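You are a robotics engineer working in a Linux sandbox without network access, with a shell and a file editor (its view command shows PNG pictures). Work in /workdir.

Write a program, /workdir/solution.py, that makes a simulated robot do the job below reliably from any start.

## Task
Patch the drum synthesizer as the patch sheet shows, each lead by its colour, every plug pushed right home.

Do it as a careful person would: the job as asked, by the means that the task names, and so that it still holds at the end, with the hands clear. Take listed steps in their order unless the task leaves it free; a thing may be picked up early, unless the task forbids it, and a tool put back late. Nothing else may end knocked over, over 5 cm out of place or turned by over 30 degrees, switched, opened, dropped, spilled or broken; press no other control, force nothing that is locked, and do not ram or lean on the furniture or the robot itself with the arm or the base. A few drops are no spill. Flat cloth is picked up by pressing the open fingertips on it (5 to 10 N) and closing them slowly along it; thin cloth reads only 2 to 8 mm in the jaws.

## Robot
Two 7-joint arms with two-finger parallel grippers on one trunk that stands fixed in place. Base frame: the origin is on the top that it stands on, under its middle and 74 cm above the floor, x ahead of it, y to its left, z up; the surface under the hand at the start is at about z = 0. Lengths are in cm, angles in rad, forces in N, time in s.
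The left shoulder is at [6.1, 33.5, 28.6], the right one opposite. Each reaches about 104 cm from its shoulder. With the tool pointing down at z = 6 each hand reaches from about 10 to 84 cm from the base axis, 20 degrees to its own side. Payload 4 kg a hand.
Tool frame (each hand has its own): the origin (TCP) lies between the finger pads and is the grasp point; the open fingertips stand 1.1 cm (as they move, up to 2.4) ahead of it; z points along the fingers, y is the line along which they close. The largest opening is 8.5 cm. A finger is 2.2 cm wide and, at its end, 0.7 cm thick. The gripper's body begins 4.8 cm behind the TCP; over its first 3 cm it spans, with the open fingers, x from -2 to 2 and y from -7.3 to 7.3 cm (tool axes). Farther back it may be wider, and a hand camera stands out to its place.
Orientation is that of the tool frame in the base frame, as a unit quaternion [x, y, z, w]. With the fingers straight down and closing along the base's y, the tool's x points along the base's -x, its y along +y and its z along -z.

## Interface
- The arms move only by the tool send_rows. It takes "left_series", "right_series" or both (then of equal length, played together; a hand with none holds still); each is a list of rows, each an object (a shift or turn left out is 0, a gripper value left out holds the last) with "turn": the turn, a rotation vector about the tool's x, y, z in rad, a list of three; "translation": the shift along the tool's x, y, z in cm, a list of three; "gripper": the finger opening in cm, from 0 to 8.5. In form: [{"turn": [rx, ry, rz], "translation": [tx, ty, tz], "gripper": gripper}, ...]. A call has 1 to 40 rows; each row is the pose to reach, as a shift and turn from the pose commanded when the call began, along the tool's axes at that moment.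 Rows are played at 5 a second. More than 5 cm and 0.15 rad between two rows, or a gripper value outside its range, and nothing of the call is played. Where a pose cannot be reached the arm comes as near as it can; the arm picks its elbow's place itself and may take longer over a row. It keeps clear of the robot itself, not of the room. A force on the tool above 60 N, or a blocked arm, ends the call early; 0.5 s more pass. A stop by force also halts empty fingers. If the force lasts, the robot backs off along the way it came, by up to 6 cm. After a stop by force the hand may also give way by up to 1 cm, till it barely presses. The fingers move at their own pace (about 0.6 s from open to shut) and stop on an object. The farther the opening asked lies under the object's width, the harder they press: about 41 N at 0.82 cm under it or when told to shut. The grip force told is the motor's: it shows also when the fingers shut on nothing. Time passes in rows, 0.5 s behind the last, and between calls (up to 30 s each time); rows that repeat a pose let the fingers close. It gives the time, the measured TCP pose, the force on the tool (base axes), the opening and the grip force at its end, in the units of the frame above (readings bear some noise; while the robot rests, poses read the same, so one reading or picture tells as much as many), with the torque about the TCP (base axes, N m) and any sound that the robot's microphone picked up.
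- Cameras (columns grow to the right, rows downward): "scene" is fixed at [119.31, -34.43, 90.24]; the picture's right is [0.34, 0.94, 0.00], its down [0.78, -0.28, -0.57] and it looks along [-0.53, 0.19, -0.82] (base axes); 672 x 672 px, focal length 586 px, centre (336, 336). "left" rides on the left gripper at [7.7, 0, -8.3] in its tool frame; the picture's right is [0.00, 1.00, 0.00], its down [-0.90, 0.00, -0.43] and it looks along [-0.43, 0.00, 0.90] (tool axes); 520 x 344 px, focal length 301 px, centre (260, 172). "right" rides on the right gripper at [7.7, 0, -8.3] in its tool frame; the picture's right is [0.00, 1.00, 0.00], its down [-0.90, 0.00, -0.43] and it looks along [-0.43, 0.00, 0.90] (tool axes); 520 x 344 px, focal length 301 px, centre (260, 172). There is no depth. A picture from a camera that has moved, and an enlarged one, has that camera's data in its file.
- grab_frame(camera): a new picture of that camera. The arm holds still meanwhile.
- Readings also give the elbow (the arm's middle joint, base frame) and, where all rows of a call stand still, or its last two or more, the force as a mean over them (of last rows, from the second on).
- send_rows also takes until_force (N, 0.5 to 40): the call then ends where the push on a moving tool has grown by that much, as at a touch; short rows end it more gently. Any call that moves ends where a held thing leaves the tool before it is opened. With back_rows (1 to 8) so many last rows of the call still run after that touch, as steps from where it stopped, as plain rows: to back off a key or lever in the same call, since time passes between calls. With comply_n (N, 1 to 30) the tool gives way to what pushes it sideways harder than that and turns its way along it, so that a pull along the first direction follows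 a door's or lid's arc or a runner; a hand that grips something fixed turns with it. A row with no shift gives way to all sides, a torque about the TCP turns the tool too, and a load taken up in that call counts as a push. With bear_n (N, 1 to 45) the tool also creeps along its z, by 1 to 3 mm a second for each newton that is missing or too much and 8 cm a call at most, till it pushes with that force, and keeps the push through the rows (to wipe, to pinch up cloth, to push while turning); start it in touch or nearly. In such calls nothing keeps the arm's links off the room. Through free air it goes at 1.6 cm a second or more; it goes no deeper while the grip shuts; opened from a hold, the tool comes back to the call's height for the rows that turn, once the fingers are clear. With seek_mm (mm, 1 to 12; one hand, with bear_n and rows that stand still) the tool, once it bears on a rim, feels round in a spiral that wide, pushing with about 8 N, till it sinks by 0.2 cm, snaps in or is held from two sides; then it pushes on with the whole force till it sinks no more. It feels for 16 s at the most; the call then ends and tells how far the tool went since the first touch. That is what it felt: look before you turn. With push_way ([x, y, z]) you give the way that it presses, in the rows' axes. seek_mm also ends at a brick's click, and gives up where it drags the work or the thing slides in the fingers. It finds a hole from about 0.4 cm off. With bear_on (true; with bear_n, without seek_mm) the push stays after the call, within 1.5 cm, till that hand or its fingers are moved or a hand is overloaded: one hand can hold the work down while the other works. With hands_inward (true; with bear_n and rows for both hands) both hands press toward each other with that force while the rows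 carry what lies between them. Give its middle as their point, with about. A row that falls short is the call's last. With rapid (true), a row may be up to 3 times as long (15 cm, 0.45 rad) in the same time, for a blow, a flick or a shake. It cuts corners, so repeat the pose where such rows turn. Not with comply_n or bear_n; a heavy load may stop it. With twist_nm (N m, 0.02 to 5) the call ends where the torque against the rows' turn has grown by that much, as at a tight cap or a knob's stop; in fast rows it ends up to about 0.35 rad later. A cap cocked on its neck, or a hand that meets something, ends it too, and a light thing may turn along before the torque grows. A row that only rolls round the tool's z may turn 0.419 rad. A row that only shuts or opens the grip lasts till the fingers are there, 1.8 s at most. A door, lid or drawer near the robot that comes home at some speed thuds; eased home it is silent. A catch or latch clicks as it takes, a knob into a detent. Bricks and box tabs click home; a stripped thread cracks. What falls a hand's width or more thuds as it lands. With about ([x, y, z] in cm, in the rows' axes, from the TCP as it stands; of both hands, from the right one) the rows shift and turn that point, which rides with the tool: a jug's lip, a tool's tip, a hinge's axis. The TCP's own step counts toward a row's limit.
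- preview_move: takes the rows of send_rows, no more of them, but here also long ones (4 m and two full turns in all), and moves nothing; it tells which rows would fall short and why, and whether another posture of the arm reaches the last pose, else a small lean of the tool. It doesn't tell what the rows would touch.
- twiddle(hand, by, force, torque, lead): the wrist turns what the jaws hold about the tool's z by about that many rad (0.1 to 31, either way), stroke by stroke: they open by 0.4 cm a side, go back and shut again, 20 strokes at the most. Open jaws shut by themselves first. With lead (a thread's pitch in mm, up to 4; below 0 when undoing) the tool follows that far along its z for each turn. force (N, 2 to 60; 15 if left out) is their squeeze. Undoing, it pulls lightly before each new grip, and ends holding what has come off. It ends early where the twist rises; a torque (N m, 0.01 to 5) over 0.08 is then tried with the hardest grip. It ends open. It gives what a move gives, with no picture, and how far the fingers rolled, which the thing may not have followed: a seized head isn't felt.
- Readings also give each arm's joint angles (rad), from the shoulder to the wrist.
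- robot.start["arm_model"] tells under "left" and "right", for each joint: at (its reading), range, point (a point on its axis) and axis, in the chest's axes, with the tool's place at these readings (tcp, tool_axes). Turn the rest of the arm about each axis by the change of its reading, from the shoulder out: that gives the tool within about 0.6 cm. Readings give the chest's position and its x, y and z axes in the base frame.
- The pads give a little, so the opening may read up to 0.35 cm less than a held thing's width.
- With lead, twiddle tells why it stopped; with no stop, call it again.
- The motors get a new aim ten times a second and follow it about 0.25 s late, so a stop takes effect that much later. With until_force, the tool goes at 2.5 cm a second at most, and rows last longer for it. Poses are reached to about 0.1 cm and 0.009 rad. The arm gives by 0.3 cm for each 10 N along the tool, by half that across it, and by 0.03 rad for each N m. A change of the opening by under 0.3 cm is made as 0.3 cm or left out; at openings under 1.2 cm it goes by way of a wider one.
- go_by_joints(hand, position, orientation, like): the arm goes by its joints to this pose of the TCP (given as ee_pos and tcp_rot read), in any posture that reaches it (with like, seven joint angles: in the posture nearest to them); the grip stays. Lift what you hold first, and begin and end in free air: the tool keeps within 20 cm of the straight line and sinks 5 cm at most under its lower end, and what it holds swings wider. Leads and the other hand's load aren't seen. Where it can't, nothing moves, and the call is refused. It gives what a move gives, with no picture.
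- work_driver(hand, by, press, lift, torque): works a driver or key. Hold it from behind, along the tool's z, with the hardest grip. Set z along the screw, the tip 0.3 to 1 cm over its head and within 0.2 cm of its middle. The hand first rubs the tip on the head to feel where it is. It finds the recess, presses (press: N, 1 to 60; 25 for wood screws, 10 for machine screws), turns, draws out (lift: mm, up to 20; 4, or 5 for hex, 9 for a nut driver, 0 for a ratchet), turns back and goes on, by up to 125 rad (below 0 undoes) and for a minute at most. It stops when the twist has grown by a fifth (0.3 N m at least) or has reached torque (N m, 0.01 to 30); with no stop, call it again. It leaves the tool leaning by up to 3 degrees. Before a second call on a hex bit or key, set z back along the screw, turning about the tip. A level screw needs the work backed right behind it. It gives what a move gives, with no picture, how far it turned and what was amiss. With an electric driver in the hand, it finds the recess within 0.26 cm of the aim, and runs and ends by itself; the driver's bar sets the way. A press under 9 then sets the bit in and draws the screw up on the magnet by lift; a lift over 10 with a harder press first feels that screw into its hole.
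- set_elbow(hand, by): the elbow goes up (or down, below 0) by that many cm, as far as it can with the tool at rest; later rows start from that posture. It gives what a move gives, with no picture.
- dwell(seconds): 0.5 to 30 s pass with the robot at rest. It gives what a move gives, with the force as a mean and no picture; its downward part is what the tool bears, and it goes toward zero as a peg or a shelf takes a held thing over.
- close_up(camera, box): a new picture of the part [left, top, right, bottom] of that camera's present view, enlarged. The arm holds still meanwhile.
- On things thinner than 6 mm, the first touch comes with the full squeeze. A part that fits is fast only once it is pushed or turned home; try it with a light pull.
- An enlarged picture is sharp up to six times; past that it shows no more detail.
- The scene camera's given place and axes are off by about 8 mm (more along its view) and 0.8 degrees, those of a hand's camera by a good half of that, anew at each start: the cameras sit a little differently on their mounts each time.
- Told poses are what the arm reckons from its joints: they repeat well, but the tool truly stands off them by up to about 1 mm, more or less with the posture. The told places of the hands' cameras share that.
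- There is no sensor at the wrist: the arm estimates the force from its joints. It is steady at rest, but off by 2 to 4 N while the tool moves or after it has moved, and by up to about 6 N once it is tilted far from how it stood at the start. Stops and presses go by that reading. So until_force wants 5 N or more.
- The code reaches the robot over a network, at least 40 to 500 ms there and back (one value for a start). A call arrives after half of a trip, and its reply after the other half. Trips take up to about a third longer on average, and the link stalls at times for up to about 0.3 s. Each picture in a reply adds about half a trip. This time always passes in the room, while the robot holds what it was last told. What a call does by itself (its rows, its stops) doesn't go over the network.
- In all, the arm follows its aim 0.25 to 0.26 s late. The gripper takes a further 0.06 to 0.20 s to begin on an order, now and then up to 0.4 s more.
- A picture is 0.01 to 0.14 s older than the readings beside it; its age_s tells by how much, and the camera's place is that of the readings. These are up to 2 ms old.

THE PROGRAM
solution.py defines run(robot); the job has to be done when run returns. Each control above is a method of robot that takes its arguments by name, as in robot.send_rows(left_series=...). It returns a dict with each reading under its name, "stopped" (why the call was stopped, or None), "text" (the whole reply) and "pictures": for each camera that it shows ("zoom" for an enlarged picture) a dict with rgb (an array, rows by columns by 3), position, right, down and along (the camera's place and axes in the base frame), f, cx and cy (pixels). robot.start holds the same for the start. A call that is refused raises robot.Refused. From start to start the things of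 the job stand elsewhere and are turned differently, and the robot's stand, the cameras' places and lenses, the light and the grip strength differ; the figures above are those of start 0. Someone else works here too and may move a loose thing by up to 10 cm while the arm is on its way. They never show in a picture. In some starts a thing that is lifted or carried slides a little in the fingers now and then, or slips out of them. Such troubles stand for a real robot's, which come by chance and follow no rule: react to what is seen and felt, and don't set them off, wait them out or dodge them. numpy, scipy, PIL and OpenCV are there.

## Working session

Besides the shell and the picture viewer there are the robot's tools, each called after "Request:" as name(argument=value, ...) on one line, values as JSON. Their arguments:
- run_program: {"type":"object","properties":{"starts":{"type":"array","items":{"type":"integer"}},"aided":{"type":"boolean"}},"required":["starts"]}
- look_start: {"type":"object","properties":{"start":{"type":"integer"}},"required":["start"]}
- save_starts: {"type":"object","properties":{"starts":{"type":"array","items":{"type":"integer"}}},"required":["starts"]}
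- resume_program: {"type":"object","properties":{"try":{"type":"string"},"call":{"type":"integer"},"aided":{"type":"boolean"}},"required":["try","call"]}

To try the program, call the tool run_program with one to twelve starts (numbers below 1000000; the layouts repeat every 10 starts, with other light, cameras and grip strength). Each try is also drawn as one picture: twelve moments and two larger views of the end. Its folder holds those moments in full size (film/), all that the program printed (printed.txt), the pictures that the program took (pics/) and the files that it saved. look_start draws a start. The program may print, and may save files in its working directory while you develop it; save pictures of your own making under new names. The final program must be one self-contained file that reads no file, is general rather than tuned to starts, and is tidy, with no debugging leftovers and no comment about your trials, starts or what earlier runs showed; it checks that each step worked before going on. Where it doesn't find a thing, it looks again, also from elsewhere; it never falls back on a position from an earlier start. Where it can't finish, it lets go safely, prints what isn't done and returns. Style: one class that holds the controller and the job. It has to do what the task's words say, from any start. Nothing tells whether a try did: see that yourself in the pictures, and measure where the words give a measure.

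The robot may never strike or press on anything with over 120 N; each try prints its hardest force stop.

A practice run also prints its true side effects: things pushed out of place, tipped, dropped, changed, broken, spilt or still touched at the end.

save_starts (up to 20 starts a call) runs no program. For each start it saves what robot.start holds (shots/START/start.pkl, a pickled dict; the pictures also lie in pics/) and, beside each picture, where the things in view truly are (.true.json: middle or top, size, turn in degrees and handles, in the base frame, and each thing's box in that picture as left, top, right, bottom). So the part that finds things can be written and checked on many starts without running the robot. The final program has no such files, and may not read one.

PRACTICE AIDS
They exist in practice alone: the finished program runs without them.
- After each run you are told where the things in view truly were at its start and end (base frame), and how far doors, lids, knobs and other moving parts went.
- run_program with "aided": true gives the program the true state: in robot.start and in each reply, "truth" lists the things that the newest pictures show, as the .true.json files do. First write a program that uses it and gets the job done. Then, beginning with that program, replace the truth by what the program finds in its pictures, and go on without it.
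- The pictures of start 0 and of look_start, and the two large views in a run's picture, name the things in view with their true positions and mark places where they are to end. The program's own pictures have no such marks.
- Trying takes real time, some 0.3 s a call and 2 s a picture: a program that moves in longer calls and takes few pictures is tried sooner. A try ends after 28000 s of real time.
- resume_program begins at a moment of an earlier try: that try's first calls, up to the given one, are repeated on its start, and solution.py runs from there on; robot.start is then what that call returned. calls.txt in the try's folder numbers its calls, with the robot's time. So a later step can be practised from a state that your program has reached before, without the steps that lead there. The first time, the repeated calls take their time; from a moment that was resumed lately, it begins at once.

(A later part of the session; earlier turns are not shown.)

View /workdir/runs/002_start1/pics/000_scene.png

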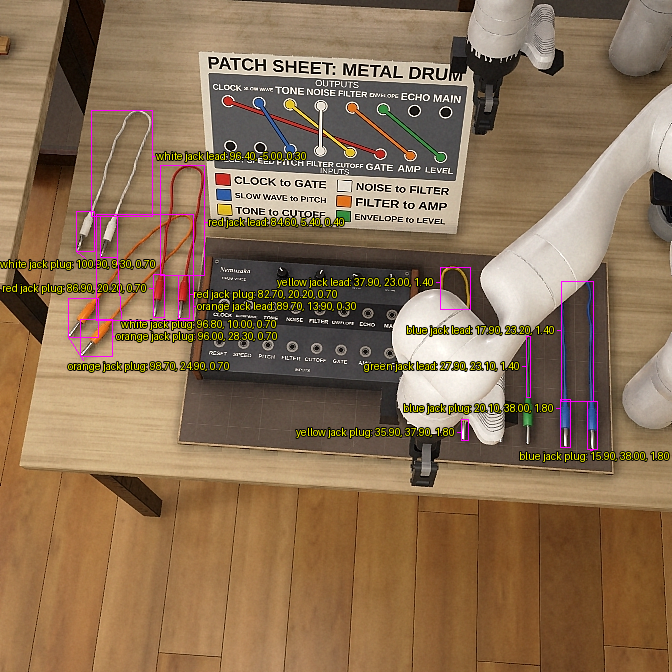

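```bash
cd /workdir && ls -R runs | head; python3 -c "
from PIL import Image
im=Image.new('RGB',(1560,1376))
for i,s in enumerate([0,1,2,3,4,5]):
    for j,c in enumerate(['left','right']):
        k=i*2+j
        im.paste(Image.open(f'shots/{s}/pics/000_{c}.png'),((k%3)*520,(k//3)*344))
im.save('/tmp/m0.png')
"
```

```text
runs:
002_start1

runs/002_start1:
pics

runs/002_start1/pics:
000_left.json
000_left.png
000_right.json
```

View /tmp/m0.png

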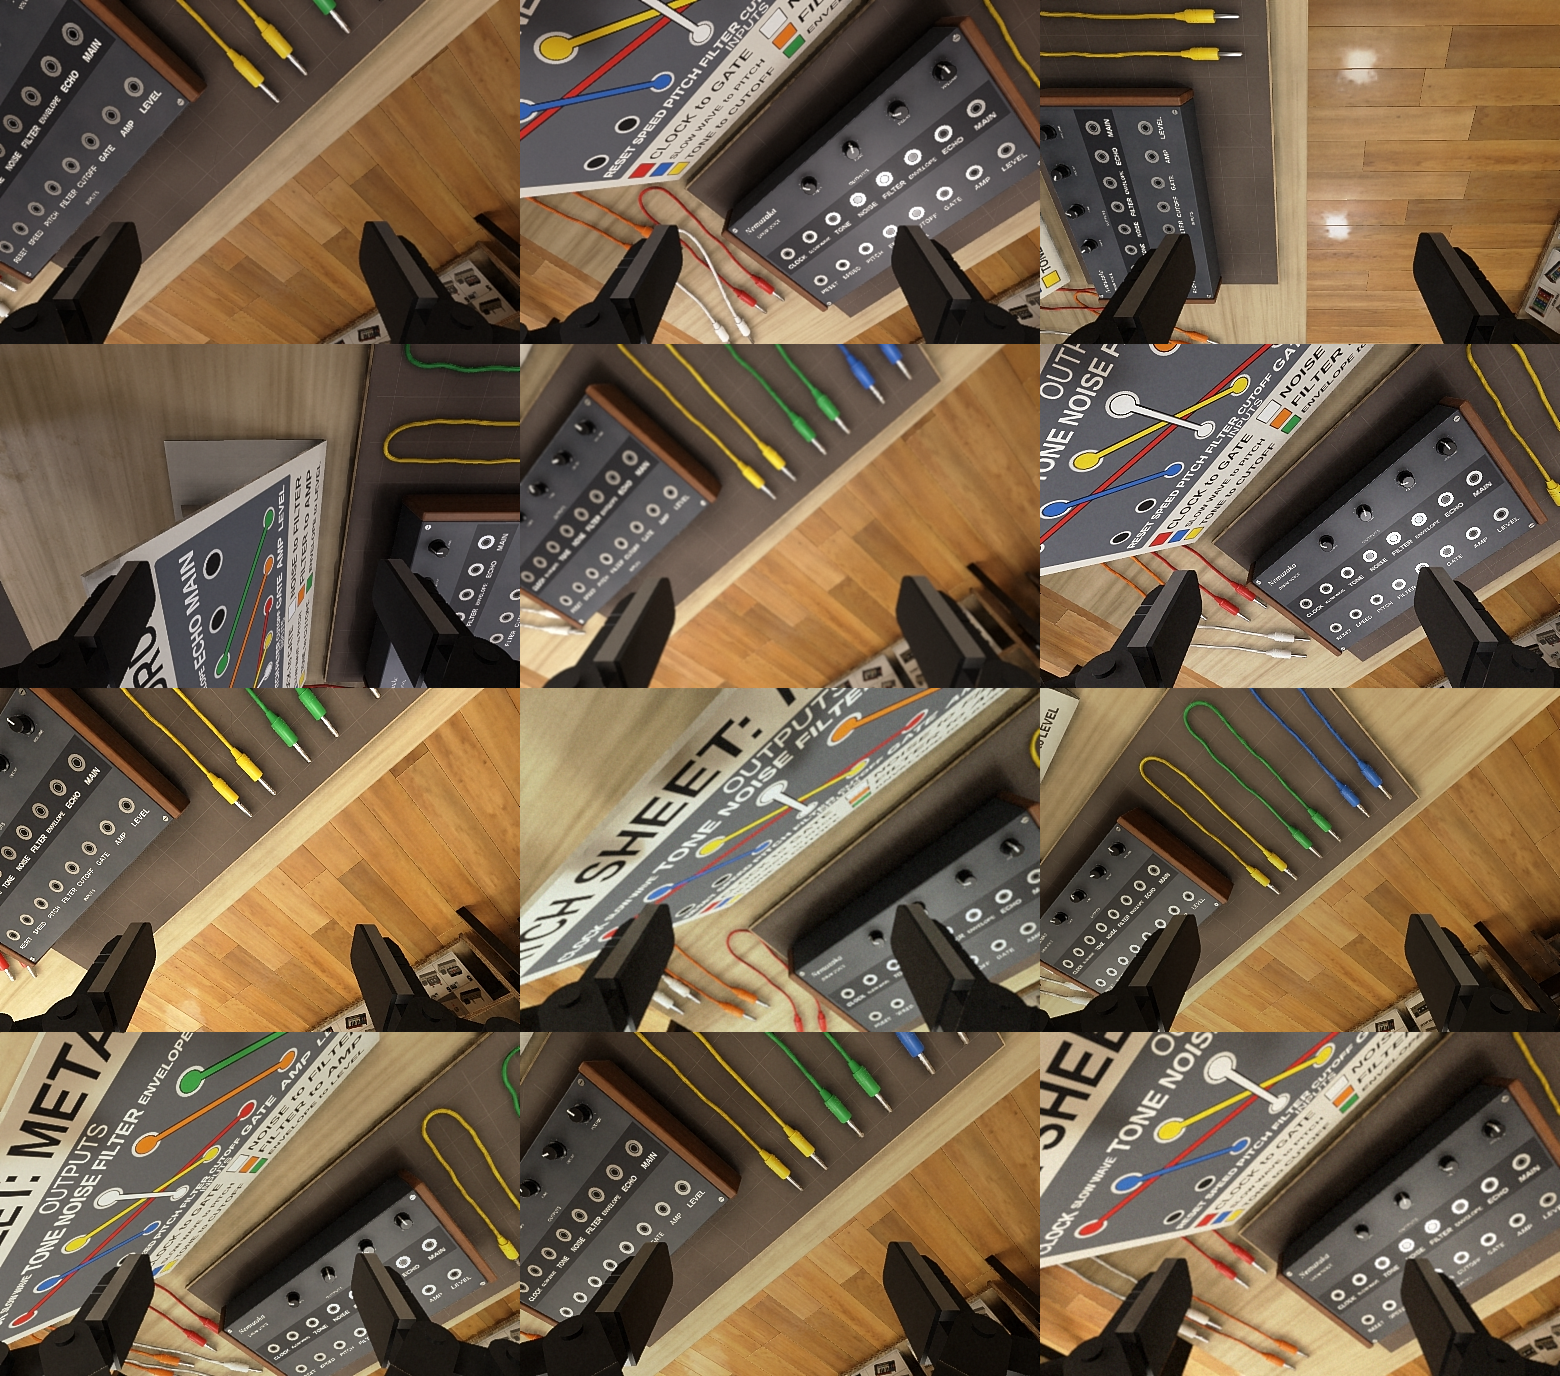

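```bash
cd /workdir && cat > solution.py <<'E'
import os,sys
def run(robot):
    print(os.getcwd(), os.path.exists('/workdir/shots'), sys.version, [m for m in dir(robot) if not m.startswith('_')])
    print(robot.start.get('truth'))
    r=robot.close_up(camera='scene',box=[360,330,540,510]); print(r['text']); print({k:{a:(b.shape if a=='rgb' else b) for a,b in p.items()} for k,p in r['pictures'].items()})
    r=robot.close_up(camera='scene',box=[430,0,590,160])
    r=robot.close_up(camera='scene',box=[180,230,340,390])
    r=robot.close_up(camera='left',box=[120,0,220,80]);print({k:{a:(b.shape if a=='rgb' else b) for a,b in p.items()} for k,p in r['pictures'].items()})
    r=robot.send_rows(left_series=[{'gripper':2.0}]*3,right_series=[{'gripper':1.2}]*3); print(r['text']); print(r['pictures'].keys())
    r=robot.preview_move(left_series=[{'translation':[-60,0,10]}]); print(r)
    r=robot.close_up(camera='scene',box=[360,330,540,510])
E
```

```text
(no output)
```

Request:
run_program(starts=[1], aided=true)

```text
start 1: the program ran to its end; ended at 7 s after 7 calls; force stops 0; side effects: none; picture: runs/003_start1/film.png
truly, at the start (base frame, cm): red jack lead middle [84.6, 5.4, 0.4]; red jack plug middle [86.9, 20.2, 0.7], turned 179.0 degrees; red jack plug middle [82.7, 20.2, 0.7], turned 179.0 degrees; blue jack lead middle [17.9, 23.2, 1.4]; blue jack plug middle [20.1, 38.0, 1.8], turned 180.0 degrees; blue jack plug middle [15.9, 38.0, 1.8], turned 180.0 degrees; yellow jack lead middle [37.9, 23.0, 1.4]; yellow jack plug middle [40.1, 37.9, 1.8], turned 180.0 degrees; yellow jack plug middle [35.9, 37.9, 1.8], turned 180.0 degrees; white jack lead middle [96.4, -5.0, 0.3]; white jack plug middle [100.9, 9.3, 0.7], turned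 171.0 degrees; white jack plug middle [96.8, 10.0, 0.7], turned 171.0 degrees; orange jack lead middle [89.7, 13.9, 0.3]; orange jack plug middle [98.7, 24.9, 0.7], turned 153.0 degrees; orange jack plug middle [96.0, 28.3, 0.7], turned 149.0 degrees; green jack lead middle [27.9, 23.1, 1.4]
truly, at the end (base frame, cm): red jack lead middle [84.6, 5.4, 0.4]; red jack plug middle [86.9, 20.2, 0.7], turned 179.0 degrees; red jack plug middle [82.7, 20.2, 0.7], turned 179.0 degrees; blue jack lead middle [17.9, 23.2, 1.4]; blue jack plug middle [20.1, 38.0, 1.8], turned 180.0 degrees; blue jack plug middle [15.9, 38.0, 1.8], turned 180.0 degrees; yellow jack lead middle [37.9, 23.0, 1.4]; yellow jack plug middle [40.1, 37.9, 1.8], turned 180.0 degrees; yellow jack plug middle [35.9, 37.9, 1.8], turned 180.0 degrees; white jack lead middle [96.4, -5.0, 0.3]; white jack plug middle [100.9, 9.3, 0.7], turned 171.0 degrees; white jack plug middle [96.8, 10.0, 0.7], turned 171.0 degrees; orange jack lead middle [89.7, 13.9, 0.3]; orange jack plug middle [98.7, 24.9, 0.7], turned 153.0 degrees; orange jack plug middle [96.0, 28.3, 0.7], turned 149.0 degrees; green jack lead middle [27.9, 23.1, 1.4]
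nd would fall short': 'row 1 (row 1: joint 6 at its end (1 is at the shoulder); short by 35.4 cm and 0.0 rad; no clear posture reaches the last pose from here)', 'truth': [{'name': 'red jack lead', 'centre': [84.6, 5.4, 0.4], 'corners': [[82.7, 16.6, 0.7], [82.7, -3.9, 0.2], [86.1, -4.2, 0.2], [86.8, 16.6, 0.7]], 'top_z': 0.7}, {'name': 'red jack plug', 'centre': [86.9, 20.2, 0.7], 'size': [1.3, 1.3, 7.6], 'yaw': 179.0, 'tilt': 89, 'foot_top_z': [0.0, 1.4]}, {'name': 'red jack plug', 'centre': [82.7, 20.2, 0.7], 'size': [1.3, 1.3, 7.6], 'yaw': 179.0, 'tilt': 90, 'foot_top_z': [0.0, 1.3]}, {'name': 'blue jack lead', 'centre': [17.9, 23.2, 1.4], 'corners': [[15.9, 34.4, 1.8], [16.1, 13.4, 1.3], [19.1, 13.1, 1.3], [20.1, 34.4, 1.8]], 'top_z': 1.8}, {'name': 'blue jack plug', 'centre': [20.1, 38.0, 1.8], 'size': [1.3, 1.3, 7.6], 'yaw': 180.0, 'tilt': 90, 'foot_top_z': [1.1, 2.4]}, {'name': 'blue jack plug', 'centre': [15.9, 38.0, 1.8], 'size': [1.3, 1.3, 7.6], 'yaw': 180.0, 'tilt': 90, 'foot_top_z': [1.1, 2.4]}, {'name': 'yellow jack lead', 'centre': [37.9, 23.0, 1.4], 'corners': [[35.9, 34.3, 1.8], [37.0, 12.8, 1.3], [39.3, 12.7, 1.3], [40.1, 34.3, 1.8]], 'top_z': 1.8}, {'name': 'yellow jack plug', 'centre': [40.1, 37.9, 1.8], 'size': [1.3, 1.3, 7.6], 'yaw': 180.0, 'tilt': 90, 'foot_top_z': [1.1, 2.4]}, {'name': 'yellow jack plug', 'centre': [35.9, 37.9, 1.8], 'size': [1.3, 1.3, 7.6], 'yaw': 180.0, 'tilt': 90, 'foot_top_z': [1.1, 2.4]}, {'name': 'white jack lead', 'centre': [96.4, -5.0, 0.3], 'corners': [[93.3, -14.3, 0.2], [96.0, -15.0, 0.2], [100.3, 5.7, 0.7], [96.2, 6.4, 0.7]], 'top_z': 0.7}, {'name': 'white jack plug', 'centre': [100.9, 9.3, 0.7], 'size': [1.3, 1.3, 7.6], 'yaw': 171.0, 'tilt': 90, 'foot_top_z': [0.0, 1.3]}, {'name': 'white jack plug', 'centre': [96.8, 10.0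, 0.7], 'size': [1.3, 1.3, 7.6], 'yaw': 171.0, 'tilt': 90, 'foot_top_z': [0.0, 1.3]}, {'name': 'orange jack lead', 'centre': [89.7, 13.9, 0.3], 'corners': [[82.8, 6.6, 0.2], [84.9, 4.9, 0.2], [97.1, 21.7, 0.7], [94.1, 25.2, 0.7]], 'top_z': 0.7}, {'name': 'orange jack plug', 'centre': [98.7, 24.9, 0.7], 'size': [1.3, 1.3, 7.6], 'yaw': 153.0, 'tilt': 90, 'foot_top_z': [0.0, 1.3]}, {'name': 'orange jack plug', 'centre': [96.0, 28.3, 0.7], 'size': [1.3, 1.3, 7.6], 'yaw': 149.0, 'tilt': 90, 'foot_top_z': [0.0, 1.3]}, {'name': 'green jack lead', 'centre': [27.9, 23.1, 1.4], 'corners': [[25.9, 34.4, 1.8], [26.2, 13.5, 1.3], [29.0, 13.1, 1.3], [30.1, 34.4, 1.8]], 'top_z': 1.8}], 'pictures': {}}
```

```bash
cd /workdir && ls runs/003_start1 runs/003_start1/*/; cat runs/003_start1/calls.txt; cut -c1-700 runs/003_start1/printed.txt | head -70
```

```text
runs/003_start1:
calls.txt
film
film.png
pics
printed.txt
solution.py

runs/003_start1/film/:
00_0s.png
01_0s.png
02_0s.png
03_5s.png
04_5s.png
05_5s.png
06_5s.png
07_5s.png
08_5s.png
09_7s.png
10_7s.png
11_7s.png

runs/003_start1/pics/:
000_left.json
000_left.png
000_right.json
000_right.png
000_scene.json
000_scene.png
001_zoom.json
001_zoom.png
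002_zoom.json
002_zoom.png
003_zoom.json
003_zoom.png
004_zoom.json
004_zoom.png
008_zoom.json
008_zoom.png
1 0.3 s close_up
2 1.2 s close_up
3 1.9 s close_up
4 2.5 s close_up
5 5.3 s send_rows
6 5.8 s preview_move
7 6.2 s close_up
/workdir/runs/003_start1 True 3.13.15 (main, Aug  5 2026, 12:25:43) [GCC 15.3.0] ['Refused', 'start']
[{'name': 'red jack lead', 'centre': [84.6, 5.4, 0.4], 'corners': [[82.7, 16.6, 0.7], [82.7, -3.9, 0.2], [86.1, -4.2, 0.2], [86.8, 16.6, 0.7]], 'top_z': 0.7}, {'name': 'red jack plug', 'centre': [86.9, 20.2, 0.7], 'size': [1.3, 1.3, 7.6], 'yaw': 179.0, 'tilt': 89, 'foot_top_z': [0.0, 1.4]}, {'name': 'red jack plug', 'centre': [82.7, 20.2, 0.7], 'size': [1.3, 1.3, 7.6], 'yaw': 179.0, 'tilt': 90, 'foot_top_z': [0.0, 1.3]}, {'name': 'blue jack lead', 'centre': [17.9, 23.2, 1.4], 'corners': [[15.9, 34.4, 1.8], [16.1, 13.4, 1.3], [19.1, 13.1, 1.3], [20.1, 34.4, 1.8]], 'top_z': 1.8}, {'name': 'blue jack plug', 'centre': [20.1, 38.0, 1.8], 'size': [1.3, 1.3, 7.6], 'yaw': 180.0, 'tilt': 90, 'foot_to
3.73 times; it has an f, cx and cy of its own
{'zoom': {'position': array([ 52.49,  77.73, 143.3 ]), 'right': array([-0.998 , -0.0633,  0.    ]), 'down': array([-0.0595,  0.9376, -0.3425]), 'along': array([ 0.0217, -0.3418, -0.9395]), 'f': 3446.4, 'cx': -89.6, 'cy': 22.4, 'age_s': 0.035, 'rgb': (672, 672, 3)}}
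{'zoom': {'position': array([37.07, 49.01, 42.72]), 'right': array([0.0026, 1.    , 0.0011]), 'down': array([ 0.9021, -0.0027,  0.4315]), 'along': array([ 4.315e-01, -1.000e-04, -9.021e-01]), 'f': 1293.5, 'cx': 647.0, 'cy': 739.6, 'age_s': 0.048, 'rgb': (344, 520, 3)}}
time_s: 5.3
left_ee_pos: [44.84, 49.04, 34.38]
left_tcp_rot: [0.002, 1.0, 0.001, 0.0]
left_wrist_force: [0.1, -0.1, 0.0]
left_mean force: [0.05, -0.03, 0.0]
left_ft_torque: [0.0, 0.04, -0.02]
left_gripper_width: 2.04
left_gripper_force: 0.1
left_joint angles: [0.377, 0.389, 1.15, 1.463, -0.354, 1.515, -2.375]
left_elbow: [21.7, 27.79, 67.28]
right_ee_pos: [37.56, -2.23, 28.03]
right_tcp_rot: [-0.001, 1.0, 0.0, 0.0]
right_wrist_force: [0.2, 0.0, -0.2]
right_mean force: [0.0, 0.0, 0.0]
right_ft_torque: [-0.01, 0.04, 0.01]
right_gripper_width: 1.24
right_gripper_force: 0.0
right_joint angles: [0.7, 0.344, -0.098, 1.527, 0.033, 1.272, 2.34]
right_elbow: [17.19, -24.29, 68.19]
left joints allow a turn about the tool's z of: [5.76, -1.222]
right joints allow a turn about the tool's z of: [6.283, -0.873]
chest position: [0.02, -0.01, 28.6]
chest axes: [[1.0, 0.0, 0.0], [0.0, 1.0, 0.0], [0.0, 0.0, 1.0]]
dict_keys([])
{'stopped': None, 'text': 'left hand would fall short: row 1 (row 1: joint 6 at its end (1 is at the shoulder); short by 35.4 cm and 0.0 rad; no clear posture reaches the last pose from here)', 'left hand would fall short': 'row 1 (row 1: joint 6 at its end (1 is at the shoulder); short by 35.4 cm and 0.0 rad; no clear posture reaches the last pose from here)', 'truth': [{'name': 'red jack lead', 'centre': [84.6, 5.4, 0.4], 'corners': [[82.7, 16.6, 0.7], [82.7, -3.9, 0.2], [86.1, -4.2, 0.2], [86.8, 16.6, 0.7]], 'top_z': 0.7}, {'name': 'red jack plug', 'centre': [86.9, 20.2, 0.7], 'size': [1.3, 1.3, 7.6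], 'yaw': 179.0, 'tilt': 89, 'foot_top_z': [0.0, 1.4]}, {'name': 'red jack plug', 'centre':
```

```bash
cd /workdir && cat > mont.py <<'E'
import sys
from PIL import Image, ImageDraw
def mont(files,out,cols=2,scale=1.0):
    ims=[Image.open(f).convert('RGB') for f in files]
    ims=[i.resize((int(i.width*scale),int(i.height*scale)),Image.LANCZOS) if scale!=1 else i for i in ims]
    w=max(i.width for i in ims);h=max(i.height for i in ims)
    rows=(len(ims)+cols-1)//cols
    m=Image.new('RGB',(w*cols,h*rows))
    for k,(i,f) in enumerate(zip(ims,files)):
        ImageDraw.Draw(i).text((3,3),f.split('/')[-1],fill=(255,255,0))
        m.paste(i,((k%cols)*w,(k//cols)*h))
    m.save(out)
if __name__=='__main__':
    mont(sys.argv[3:],'/tmp/m.png',int(sys.argv[1]),float(sys.argv[2]))
E
python3 mont.py 2 1 runs/003_start1/pics/00[1234]_zoom.png
```

```text
(no output)
```

View /tmp/m.png

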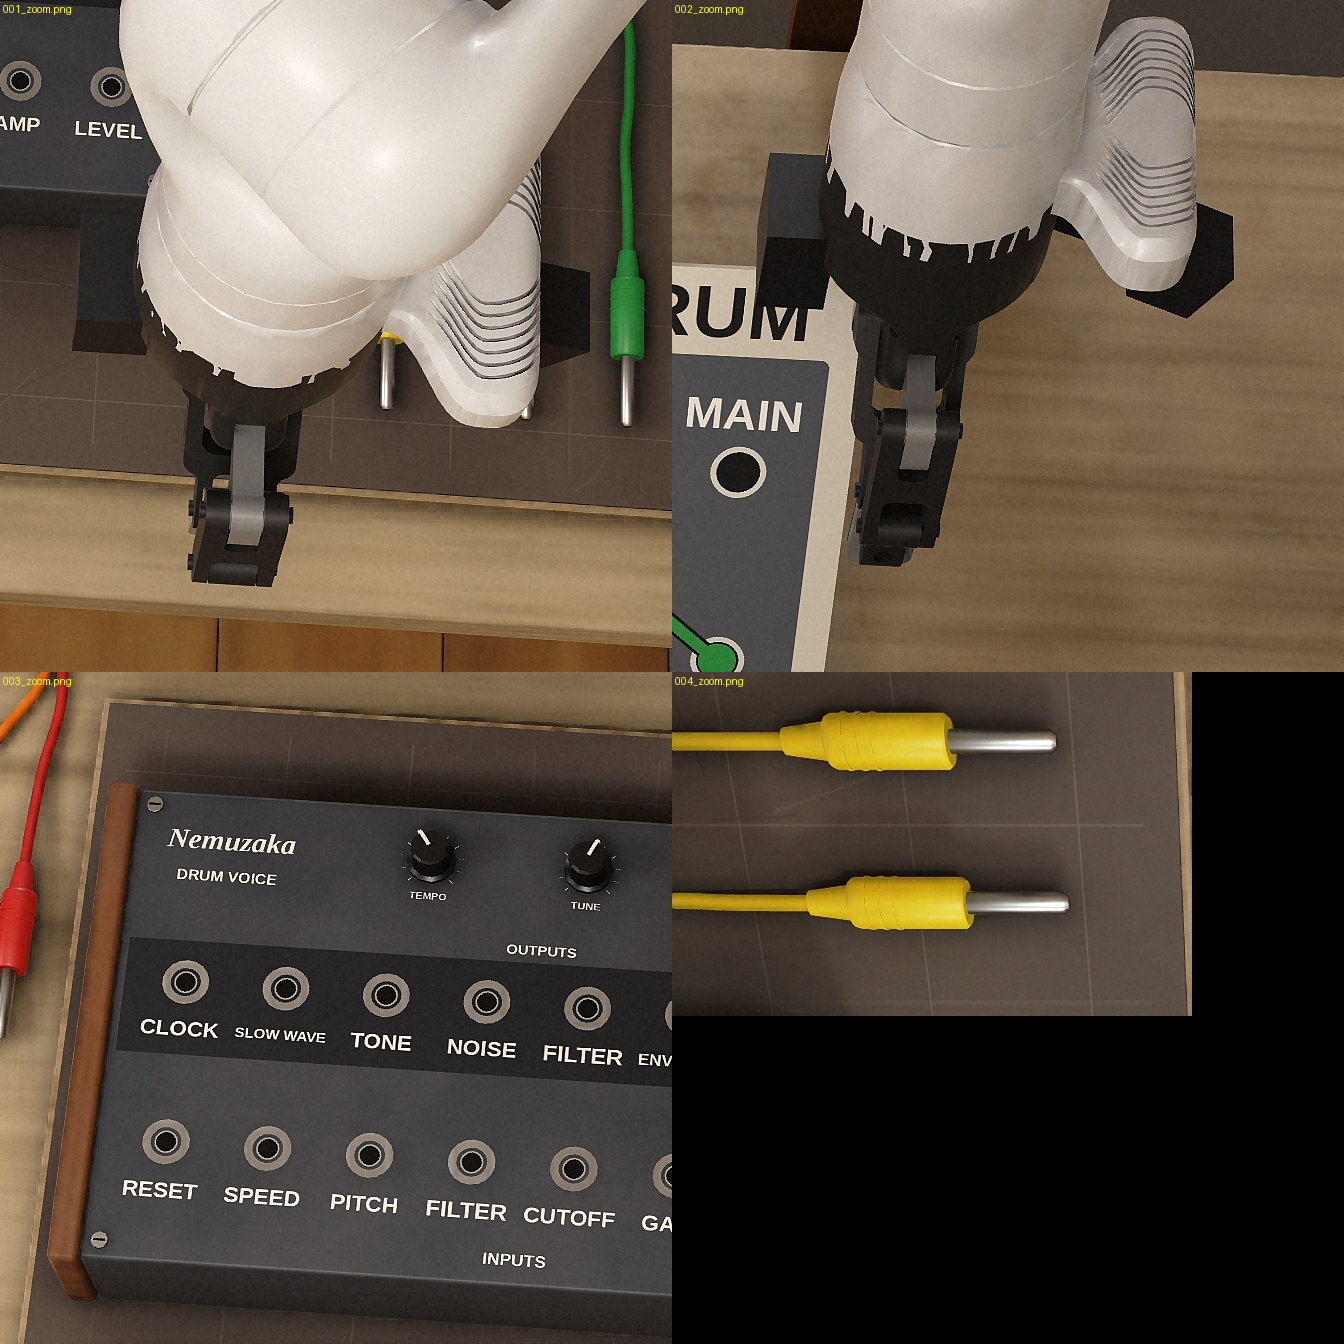

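```bash
cd /workdir && cat > lib.py <<'E'
import numpy as np, pickle, cv2
from scipy.spatial.transform import Rotation as Rot
np.set_printoptions(precision=3,suppress=True,linewidth=160)
Z=np.array([0,0,1.])
def unit(v):
    v=np.asarray(v,float); return v/np.linalg.norm(v)
def rot(v): return Rot.from_rotvec(v).as_matrix()
def rotvec(R): return Rot.from_matrix(R).as_rotvec()
def frame(z,x):
    z=unit(z); x=np.asarray(x,float); x=unit(x-z*(x@z)); return np.column_stack([x,np.cross(z,x),z])
def hd(deg): return np.array([np.cos(np.radians(deg)),np.sin(np.radians(deg)),0])
CAM=np.array([7.7,0,-8.3]); CAMZ=unit([-0.4305,0,0.9026]); CAMD=unit([-0.9026,0,-0.4305])
def look_pose(campos,target,down):
    """tool pose so camera at campos looks at target with picture-down about `down`"""
    a=unit(np.asarray(target,float)-campos); d=np.asarray(down,float); d=unit(d-a*(d@a)); r=np.cross(d,a)
    R=np.column_stack([r,d,a])@np.column_stack([[0,1,0],CAMD,CAMZ]).T
    return np.asarray(campos,float)-R@CAM,R
def project(pic,P):
    d=np.asarray(P,float)-pic['position']; z=d@pic['along']
    return np.stack([pic['cx']+pic['f']*(d@pic['right'])/z,pic['cy']+pic['f']*(d@pic['down'])/z],-1)
def ray(pic,uv):
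    uv=np.asarray(uv,float)
    return pic['along']+((uv[...,0:1]-pic['cx'])*pic['right']+(uv[...,1:2]-pic['cy'])*pic['down'])/pic['f']
def onplane(pic,uv,z):
    r=ray(pic,uv); return pic['position']+r*((z-pic['position'][2])/r[...,2:3])
def loadpic(f):
    import json
    d={k:(np.array(v) if isinstance(v,list) else v) for k,v in json.load(open(f.replace('.png','.json'))).items()}
    d['rgb']=cv2.imread(f)[:,:,::-1].copy(); return d
class Bot:
    def __init__(s,robot):
        s.r=robot; s.last=robot.start; s.cmd={h:s.pose(h) for h in('left','right')}
    def pose(s,h): return np.array(s.last[h+'_ee_pos'],float),Rot.from_quat(s.last[h+'_tcp_rot']).as_matrix()
    def q(s,h): return np.array(s.last[h+'_joint angles'])
    def take(s,r):
        if 'left_ee_pos' in r: s.last=r
        return r
    def rows(s,h,poses,grip=None,**kw):
        p0,R0=s.cmd[h]; rows=[]
        for p,R in poses:
            d={'translation':(R0.T@(p-p0)).tolist(),'turn':rotvec(R0.T@R).tolist()}
            if grip is not None: d['gripper']=grip
            rows.append(d)
        r=s.take(s.r.send_rows(**{h+'_series':rows},**kw))
        s.cmd[h]=poses[-1]
        m=s.pose(h)
        if r['stopped'] or kw or np.linalg.norm(m[0]-poses[-1][0])>0.5:
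            s.cmd[h]=m
            if not kw: print('  !!',h,r['stopped'],'off',m[0]-poses[-1][0], r['text'][:300].replace('\n','; '))
        return r
    def path(s,a,b,step=3,astep=0.12):
        w=rotvec(a[1].T@b[1]); n=int(max(1,np.ceil(np.linalg.norm(b[0]-a[0])/step),np.ceil(np.linalg.norm(w)/astep)))
        return [(a[0]+(b[0]-a[0])*t,a[1]@rot(w*t)) for t in np.arange(1,n+1)/n]
    def move(s,h,p,R=None,grip=None,step=3,astep=0.12,**kw):
        R=s.cmd[h][1] if R is None else R
        P=s.path(s.cmd[h],(np.asarray(p,float),R),step,astep)
        for i in range(0,len(P),40): r=s.rows(h,P[i:i+40],grip,**kw)
        return r
    def grip(s,h,w): return s.rows(h,[s.cmd[h]],w)
    def jump(s,h,p,R,like=None):
        kw={} if like is None else {'like':[float(x) for x in like]}
        r=s.take(s.r.go_by_joints(hand=h,position=[float(x) for x in p],orientation=Rot.from_matrix(R).as_quat().tolist(),**kw))
        s.cmd[h]=(np.asarray(p,float),R)
        if r['stopped']: print('  !! jump',r['stopped']); s.cmd[h]=s.pose(h)
        return r
    def pic(s,c): return s.take(s.r.grab_frame(camera=c))['pictures'][c]
    def zoom(s,c,box): return s.take(s.r.close_up(camera=c,box=[float(x) for x in box]))['pictures']['zoom']
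E
cat > solution.py <<'E'
import sys; sys.path.insert(0,'/workdir')
from lib import *
def run(robot):
    b=Bot(robot)
    # left gripper stands vertical in free air; right looks at it
    b.move('left',[45,40,34],frame(-Z,[-1,0,0]),grip=1.3)
    p,R=look_pose(np.array([45,0,42.]),[45,40,42],-Z)
    r=b.jump('right',p,R); print(r['text'])
    b.pic('right'); b.zoom('right',[130,86,390,258]); print('A',b.pose('left'))
    b.move('left',[45,40,34],frame(-Z,[0,1,0]))
    b.zoom('right',[130,86,390,258]); print('B',b.pose('left'))
    b.grip('left',3.0)
    b.zoom('right',[130,86,390,258]);
    b.grip('left',8.5)
    b.zoom('right',[130,86,390,258]);
    b.grip('left',1.3)
    b.pic('left')
    b.grip('left',8.5)
    for cp in ([62,30,40],[50,40,35],[68,38,35]):
        p,R=look_pose(np.array(cp,float),[62,24,5],[1,0,0])
        r=b.jump('left',p,R); b.pic('left')
    p,R=look_pose(np.array([55,60,25.]),[62,10,10],-Z)
    r=b.jump('left',p,R); b.pic('left')
E
```

```text
(no output)
```

Request:
run_program(starts=[1])

```text
start 1: the program crashed; ended at 2 s after 2 calls; force stops 0; side effects: none; picture: runs/004_start1/film.png
truly, at the start (base frame, cm): red jack lead middle [84.6, 5.4, 0.4]; red jack plug middle [86.9, 20.2, 0.7], turned 179.0 degrees; red jack plug middle [82.7, 20.2, 0.7], turned 179.0 degrees; blue jack lead middle [17.9, 23.2, 1.4]; blue jack plug middle [20.1, 38.0, 1.8], turned 180.0 degrees; blue jack plug middle [15.9, 38.0, 1.8], turned 180.0 degrees; yellow jack lead middle [37.9, 23.0, 1.4]; yellow jack plug middle [40.1, 37.9, 1.8], turned 180.0 degrees; yellow jack plug middle [35.9, 37.9, 1.8], turned 180.0 degrees; white jack lead middle [96.4, -5.0, 0.3]; white jack plug middle [100.9, 9.3, 0.7], turned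 171.0 degrees; white jack plug middle [96.8, 10.0, 0.7], turned 171.0 degrees; orange jack lead middle [89.7, 13.9, 0.3]; orange jack plug middle [98.7, 24.9, 0.7], turned 153.0 degrees; orange jack plug middle [96.0, 28.3, 0.7], turned 149.0 degrees; green jack lead middle [27.9, 23.1, 1.4]
truly, at the end (base frame, cm): red jack lead middle [84.6, 5.4, 0.4]; red jack plug middle [86.9, 20.2, 0.7], turned 179.0 degrees; red jack plug middle [82.7, 20.2, 0.7], turned 179.0 degrees; blue jack lead middle [17.9, 23.2, 1.4]; blue jack plug middle [20.1, 38.0, 1.8], turned 180.0 degrees; blue jack plug middle [15.9, 38.0, 1.8], turned 180.0 degrees; yellow jack lead middle [37.9, 23.0, 1.4]; yellow jack plug middle [40.1, 37.9, 1.8], turned 180.0 degrees; yellow jack plug middle [35.9, 37.9, 1.8], turned 180.0 degrees; white jack lead middle [96.4, -5.0, 0.3]; white jack plug middle [100.9, 9.3, 0.7], turned 171.0 degrees; white jack plug middle [96.8, 10.0, 0.7], turned 171.0 degrees; orange jack lead middle [89.7, 13.9, 0.3]; orange jack plug middle [98.7, 24.9, 0.7], turned 153.0 degrees; orange jack plug middle [96.0, 28.3, 0.7], turned 149.0 degrees; green jack lead middle [27.9, 23.1, 1.4]
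Traceback (most recent call last):
  File "solution.py", line 8, in run
    r=b.jump('right',p,R); print(r['text'])
  File "/workdir/lib.py", line 62, in jump
    r=s.take(s.r.go_by_joints(hand=h,position=[float(x) for x in p],orientation=Rot.from_matrix(R).as_quat().tolist(),**kw))
             ~~~~~~~~~~~~~~~~^^^^^^^^^^^^^^^^^^^^^^^^^^^^^^^^^^^^^^^^^^^^^^^^^^^^^^^^^^^^^^^^^^^^^^^^^^^^^^^^^^^^^^^^^^^^^^
Refused: it found no way there; nothing moved
```

```bash
cd /workdir && cat > t1.py <<'E'
from lib import *
for s in (0,1,3):
  d=pickle.load(open(f'shots/{s}/start.pkl','rb'))
  for h in('left','right'):
    m=d['arm_model'][h]
    R=np.eye(3);t=np.zeros(3); P=[];A=[]
    for i in range(7):
        a=unit(m['axis'][i]);p=np.array(m['point'][i])
        P.append(R@p+t);A.append(R@a)
        Ri=rot(-a*m['at'][i]); t=t+R@(p-Ri@p); R=R@Ri
    print(s,h); print(np.hstack([P,A])); print(R@np.array(m['tcp'])+t, R@np.array(m['tool_axes']).T)
E
python3 t1.py | head -48
```

```text
0 left
[[  6.     33.    -12.83    0.      0.     -1.   ]
 [  5.996  33.534   0.      0.      1.      0.   ]
 [  6.004  34.18   21.041   0.      0.      1.   ]
 [  6.006  33.535  42.088   0.      1.     -0.   ]
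 [  6.016  32.899  62.923   0.      0.      1.   ]
 [  6.018  32.879  73.518  -0.      1.     -0.   ]
 [  6.019  32.869  90.258   0.      0.      1.   ]]
[  6.016  32.878 104.468] [[-1.  0.  0.]
 [-0. -1.  0.]
 [ 0.  0.  1.]]
0 right
[[  6.    -33.    -12.83    0.      0.      1.   ]
 [  5.995 -33.536   0.      0.      1.      0.   ]
 [  5.998 -34.18   21.042   0.     -0.     -1.   ]
 [  6.002 -33.544  42.082  -0.      1.     -0.   ]
 [  5.998 -32.899  62.927   0.      0.     -1.   ]
 [  6.007 -32.883  73.513  -0.      1.      0.   ]
 [  5.998 -32.869  90.253   0.      0.     -1.   ]]
[  5.987 -32.869 104.463] [[-1.  0. -0.]
 [-0. -1. -0.]
 [-0. -0.  1.]]
1 left
[[  6.     33.    -12.83    0.      0.     -1.   ]
 [  6.002  33.539   0.      0.      1.      0.   ]
 [  6.002  34.174  21.039   0.      0.      1.   ]
 [  6.002  33.54   42.079  -0.      1.     -0.   ]
 [  6.008  32.907  62.922   0.     -0.      1.   ]
 [  6.001  32.881  73.512  -0.      1.      0.   ]
 [  6.001  32.868  90.262   0.     -0.      1.   ]]
[  6.     32.862 104.462] [[-1.  0.  0.]
 [-0. -1. -0.]
 [-0. -0.  1.]]
1 right
[[  6.    -33.    -12.83    0.      0.      1.   ]
 [  6.003 -33.539   0.      0.      1.      0.   ]
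 [  6.    -34.176  21.044   0.      0.     -1.   ]
 [  5.994 -33.537  42.076   0.      1.      0.   ]
 [  5.986 -32.9    62.924   0.     -0.     -1.   ]
 [  5.988 -32.877  73.514   0.      1.      0.   ]
 [  5.99  -32.867  90.254   0.      0.     -1.   ]]
[  5.988 -32.873 104.464] [[-1. -0. -0.]
 [ 0. -1. -0.]
 [-0. -0.  1.]]
3 left
[[  6.     33.    -12.83    0.      0.     -1.   ]
 [  6.004  33.537  -0.      0.      1.      0.   ]
 [  5.997  34.173  21.035   0.      0.      1.   ]
```

```bash
cd /workdir && cat >> lib.py <<'E'

def turns(axis,ang):
    K=np.array([[0,-axis[2],axis[1]],[axis[2],0,-axis[0]],[-axis[1],axis[0],0]])
    return np.eye(3)+np.sin(ang)[...,None,None]*K+(1-np.cos(ang))[...,None,None]*(K@K)
def wrap(a): return (a+np.pi)%(2*np.pi)-np.pi
class Arm:
    def __init__(s,m,chest):
        R=np.eye(3);t=np.zeros(3); P=[];A=[]
        for a,p,q in zip(m['axis'],m['point'],m['at']):
            a=unit(a);p=np.array(p); P.append(R@p+t);A.append(R@a)
            Ri=rot(-a*q); t=t+R@(p-Ri@p); R=R@Ri
        s.P=np.array(P)+chest; s.A=np.array(A); s.tcp=R@np.array(m['tcp'])+t+chest
        s.R0=Rot.from_matrix(R@np.array(m['tool_axes']).T).as_matrix()
        s.lo,s.hi=np.array(m['range']).T
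        s.sign=np.sign(s.A.sum(1))
        s.S=np.array([s.P[0,0],s.P[0,1],s.P[1,2]])
        s.L=(s.P[3,2]-s.P[1,2],s.P[5,2]-s.P[3,2],s.tcp[2]-s.P[5,2])
    def fk(s,q):
        q=np.asarray(q,float); R=np.broadcast_to(np.eye(3),q.shape[:-1]+(3,3)); t=np.zeros(q.shape[:-1]+(3,)); J=[]
        for i in range(7):
            J.append(R@s.P[i]+t); Ri=turns(s.A[i],q[...,i]); t=t+np.einsum('...ij,...j->...i',R,s.P[i]-Ri@s.P[i]); R=R@Ri
        return R@s.tcp+t,R@s.R0,np.stack(J,-2)
    def ideal(s,p,R,psi,b1,b2):
        L1,L2,L3=s.L
        d=p-L3*R[...,2]-s.S; n=np.linalg.norm(d,axis=-1); d=d/n[...,None]
        n=np.clip(n,abs(L1-L2)+1e-3,L1+L2-1e-3)
        t4=np.arccos((n*n-L1*L1-L2*L2)/(2*L1*L2)); al=np.arccos((n*n+L1*L1-L2*L2)/(2*n*L1))
        side=np.cross(Z,d); side/=np.linalg.norm(side,axis=-1,keepdims=True)+1e-9; up=np.cross(d,side)
        e=np.cos(psi)[...,None]*up+np.sin(psi)[...,None]*side
        z=np.cos(al)[...,None]*d+np.sin(al)[...,None]*e; y=np.cross(e,d); y=np.broadcast_to(y,z.shape)
        R3=np.stack([np.cross(y,z),y,z],-1)
        def zyz(M,b): return np.arctan2(b*M[...,1,2],b*M[...,0,2]),b*np.arccos(np.clip(M[...,2,2],-1,1)),np.arctan2(b*M[...,2,1],-b*M[...,2,0])
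        M=np.swapaxes(R3@turns(np.array([0,1.,0]),t4),-1,-2)@R@s.R0.T
        return np.stack(np.broadcast_arrays(*zyz(R3,b1),t4,*zyz(M,b2)),-1)*s.sign
    def ik(s,p,R,psi,b1=1,b2=1):
        p=np.asarray(p,float); psi=np.asarray(psi,float); aim=p
        for _ in range(4):
            q=s.ideal(aim,R,psi,b1,b2); got,_,J=s.fk(q); aim=aim+p-got
        m=np.minimum(q-s.lo,s.hi-q).min(-1)
        return q,np.where(np.linalg.norm(got-p,axis=-1)<0.3,m,-1),J
def arms(start): return {h:Arm(start['arm_model'][h],np.array(start['chest position'])) for h in('left','right')}
def best_q(arm,p,R,q0=None):
    psi=np.radians(np.arange(-80,81,5.))[:,None]; b2=np.array([1,-1])[None,:]
    q,m,J=arm.ik(p,R,psi,1,b2)
    cost=abs(psi)+0*b2+10*np.maximum(0.3-m,0)+(0 if q0 is None else 0.3*abs(q-q0).sum(-1))+1e3*(m<0.03)
    i=np.unravel_index(cost.argmin(),cost.shape)
    return q[i],m[i],float(psi[i[0],0])
E
cat > t1.py <<'E'
from lib import *
d=pickle.load(open(f'shots/1/start.pkl','rb'))
A=arms(d)
for h in A:
    q=np.array(d[h+'_joint angles']); p,R,J=A[h].fk(q); print(p,d[h+'_ee_pos'],J[3],d[h+'_elbow']); print(q,best_q(A[h],p,R,q))
for c,t in (([45,0,42.],[45,40,42]),([55,0,42.],[55,40,42]),([45,10,42.],[45,50,42]),([50,5,42.],[60,45,42]),([30,0,42.],[70,0,42]),([35,-5,42.],[60,25,42])):
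  for dn in (-Z,Z):
    p,R=look_pose(np.array(c),t,dn); print(c,best_q(A['right'],p,R))
E
python3 t1.py
```

```text
[44.823 49.041 34.436] [44.83, 49.04, 34.38] [21.696 27.768 67.315] [21.7, 27.79, 67.28]
[ 0.377  0.389  1.15   1.463 -0.354  1.515 -2.375] (array([ 0.338,  0.364,  1.07 ,  1.462, -0.318,  1.501, -2.413]), np.float64(0.5406987011371698), -0.4363323129985824)
[37.548 -2.202 28.066] [37.55, -2.23, 28.03] [ 17.173 -24.324  68.235] [17.19, -24.29, 68.19]
[ 0.7    0.344 -0.098  1.527  0.033  1.272  2.34 ] (array([ 0.77 ,  0.34 , -0.   ,  1.53 , -0.002,  1.272,  2.373]), np.float64(0.6815735374945837), 0.0)
[45, 0, 42.0] (array([ 0.231,  0.905, -0.222,  1.942,  1.159, -1.738, -0.227]), np.float64(0.30365989308046903), -0.17453292519943295)
[45, 0, 42.0] (array([ 0.384,  0.298, -0.   ,  1.602, -1.229,  1.094, -1.413]), np.float64(0.9284300660213514), 0.0)
[55, 0, 42.0] (array([ 0.248,  0.986, -0.104,  1.606, -2.007,  1.73 ,  2.636]), np.float64(0.31186269111929965), -0.08726646259971647)
[55, 0, 42.0] (array([ 0.311,  0.516, -0.   ,  1.265, -1.171,  1.203, -1.507]), np.float64(0.8394942701886559), 0.0)
[45, 10, 42.0] (array([ 0.513,  0.933, -0.108,  1.78 ,  0.922, -1.695, -0.315]), np.float64(0.3468919479311787), -0.08726646259971647)
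[45, 10, 42.0] (array([ 0.583,  0.405, -0.   ,  1.444, -1.218,  0.932, -1.547]), np.float64(1.0866505763518315), 0.0)
[50, 5, 42.0] (array([ 0.49 ,  0.912,  0.   ,  1.84 ,  0.746, -1.739, -0.29 ]), np.float64(0.30269461389208385), 0.0)
[50, 5, 42.0] (array([ 0.49 ,  0.368,  0.   ,  1.499, -1.234,  0.789, -1.588]), np.float64(1.0313066022608057), 0.0)
[30, 0, 42.0] (array([ 1.617,  0.864,  0.346,  2.236, -1.389, -1.747,  0.024]), np.float64(0.2945020067052302), 0.2617993877991494)
[30, 0, 42.0] (array([1.363, 0.108, 0.   , 1.844, 1.213, 1.231, 1.298]), np.float64(0.6865769563815454), 0.0)
[35, -5, 42.0] (array([ 0.129,  1.11 , -0.785,  2.535,  0.586, -2.02 ,  0.845]), np.float64(-0.003982868420137731), -0.6981317007977318)
[35, -5, 42.0] (array([-2.088,  0.14 , -2.741,  2.08 , -1.129,  0.192, -1.875]), np.float64(0.3129956142493868), -0.08726646259971647)
```

```bash
cd /workdir && cat > solution.py <<'E'
import sys; sys.path.insert(0,'/workdir')
from lib import *
def run(robot):
    b=Bot(robot); A=arms(robot.start)
    def go(h,p,R):
        q,m,_=best_q(A[h],p,R,b.q(h))
        try: r=b.jump(h,p,R,q); print('went',q,b.q(h),r['time_s'])
        except robot.Refused as e: print('refused',e,q,m)
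    b.move('left',[45,40,34],frame(-Z,[-1,0,0]),grip=1.3)
    p,R=look_pose(np.array([45,0,42.]),[45,40,42],Z)
    go('right',p,R)
    b.pic('right'); b.zoom('right',[130,86,390,258]); print('A',b.pose('left'))
    b.move('left',[45,40,34],frame(-Z,[0,1,0]))
    b.zoom('right',[130,86,390,258]); print('B',b.pose('left'))
    b.grip('left',3.0)
    b.zoom('right',[130,86,390,258]);
    b.grip('left',8.5)
    b.zoom('right',[130,86,390,258]);
    b.grip('left',1.3)
    b.pic('left')
    b.grip('left',8.5)
    go('right',np.array([35,-30,40.]),frame(-Z,[-1,0,0]))
    for cp in ([62,30,40],[50,40,35],[68,38,35]):
        p,R=look_pose(np.array(cp,float),[62,24,5],[1,0,0])
        go('left',p,R); b.pic('left')
    p,R=look_pose(np.array([50,55,35.]),[62,10,10],Z)
    go('left',p,R); b.pic('left')
E
```

```text
(no output)
```

Request:
run_program(starts=[1])

```text
start 1: the program ran to its end; ended at 46 s after 22 calls; force stops 0; side effects: none; picture: runs/005_start1/film.png
truly, at the start (base frame, cm): red jack lead middle [84.6, 5.4, 0.4]; red jack plug middle [86.9, 20.2, 0.7], turned 179.0 degrees; red jack plug middle [82.7, 20.2, 0.7], turned 179.0 degrees; blue jack lead middle [17.9, 23.2, 1.4]; blue jack plug middle [20.1, 38.0, 1.8], turned 180.0 degrees; blue jack plug middle [15.9, 38.0, 1.8], turned 180.0 degrees; yellow jack lead middle [37.9, 23.0, 1.4]; yellow jack plug middle [40.1, 37.9, 1.8], turned 180.0 degrees; yellow jack plug middle [35.9, 37.9, 1.8], turned 180.0 degrees; white jack lead middle [96.4, -5.0, 0.3]; white jack plug middle [100.9, 9.3, 0.7], turned 171.0 degrees; white jack plug middle [96.8, 10.0, 0.7], turned 171.0 degrees; orange jack lead middle [89.7, 13.9, 0.3]; orange jack plug middle [98.7, 24.9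, 0.7], turned 153.0 degrees; orange jack plug middle [96.0, 28.3, 0.7], turned 149.0 degrees; green jack lead middle [27.9, 23.1, 1.4]
truly, at the end (base frame, cm): red jack lead middle [84.6, 5.4, 0.4]; red jack plug middle [86.9, 20.2, 0.7], turned 179.0 degrees; red jack plug middle [82.7, 20.2, 0.7], turned 179.0 degrees; blue jack lead middle [17.9, 23.2, 1.4]; blue jack plug middle [15.9, 38.0, 1.8], turned 180.0 degrees; yellow jack lead middle [37.9, 23.0, 1.4]; yellow jack plug middle [40.1, 37.9, 1.8], turned 180.0 degrees; yellow jack plug middle [35.9, 37.9, 1.8], turned 180.0 degrees; white jack lead middle [96.4, -5.0, 0.3]; white jack plug middle [100.9, 9.3, 0.7], turned 171.0 degrees; white jack plug middle [96.8, 10.0, 0.7], turned 171.0 degrees; orange jack lead middle [89.7, 13.9, 0.3]; orange jack plug middle [98.7, 24.9, 0.7], turned 153.0 degrees; orange jack plug middle [96.0, 28.3, 0.7], turned 149.0 degrees; green jack lead middle [27.9, 23.1, 1.4]; drum synthesizer middle [61.4, 25.1, 4.0], turned 180.0 degrees
went [ 0.385  0.298 -0.     1.601  1.914 -1.094  1.726] [ 0.361  0.298 -0.031  1.6    1.92  -1.084  1.723] 10.2
A (array([44.98, 39.96, 34.03]), array([[-1.   ,  0.004,  0.002],
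       [ 0.004,  1.   , -0.   ],
       [-0.002,  0.   , -1.   ]]))
B (array([45.01, 40.01, 33.99]), array([[ 0.   ,  1.   ,  0.003],
       [ 1.   ,  0.   ,  0.   ],
       [ 0.   ,  0.003, -1.   ]]))
went [ 1.529  0.456  2.103  1.64   2.747 -1.732  0.556] [ 1.52   0.463  2.108  1.641  2.738 -1.737  0.567] 31.0
refused it found no way there; nothing moved [-0.     1.195 -0.     0.011 -0.221  2.374  3.055] -1.0
went [-0.246  0.67   0.128  1.142 -0.493  1.624 -2.711] [-0.222  0.668  0.175  1.145 -0.515  1.63  -2.695] 37.6
refused it found no way there; nothing moved [-0.134  1.34   0.     0.011 -0.424  2.451 -3.101] -1.0
went [-0.605  0.511  0.     1.301 -0.591  1.572 -1.154] [-0.621  0.513 -0.028  1.299 -0.581  1.567 -1.164] 45.0
```

```bash
cd /workdir && ls runs/005_start1/pics/*.png | xargs -n1 basename | tr '\n' ' '; python3 mont.py 2 1.5 $(ls runs/005_start1/pics/*.png | tail -n +5)
```

```text
000_left.png 000_right.png 000_scene.png 004_right.png 005_zoom.png 008_zoom.png 010_zoom.png 012_zoom.png 015_left.png 020_left.png 023_left.png 025_left.png 028_left.png 
```

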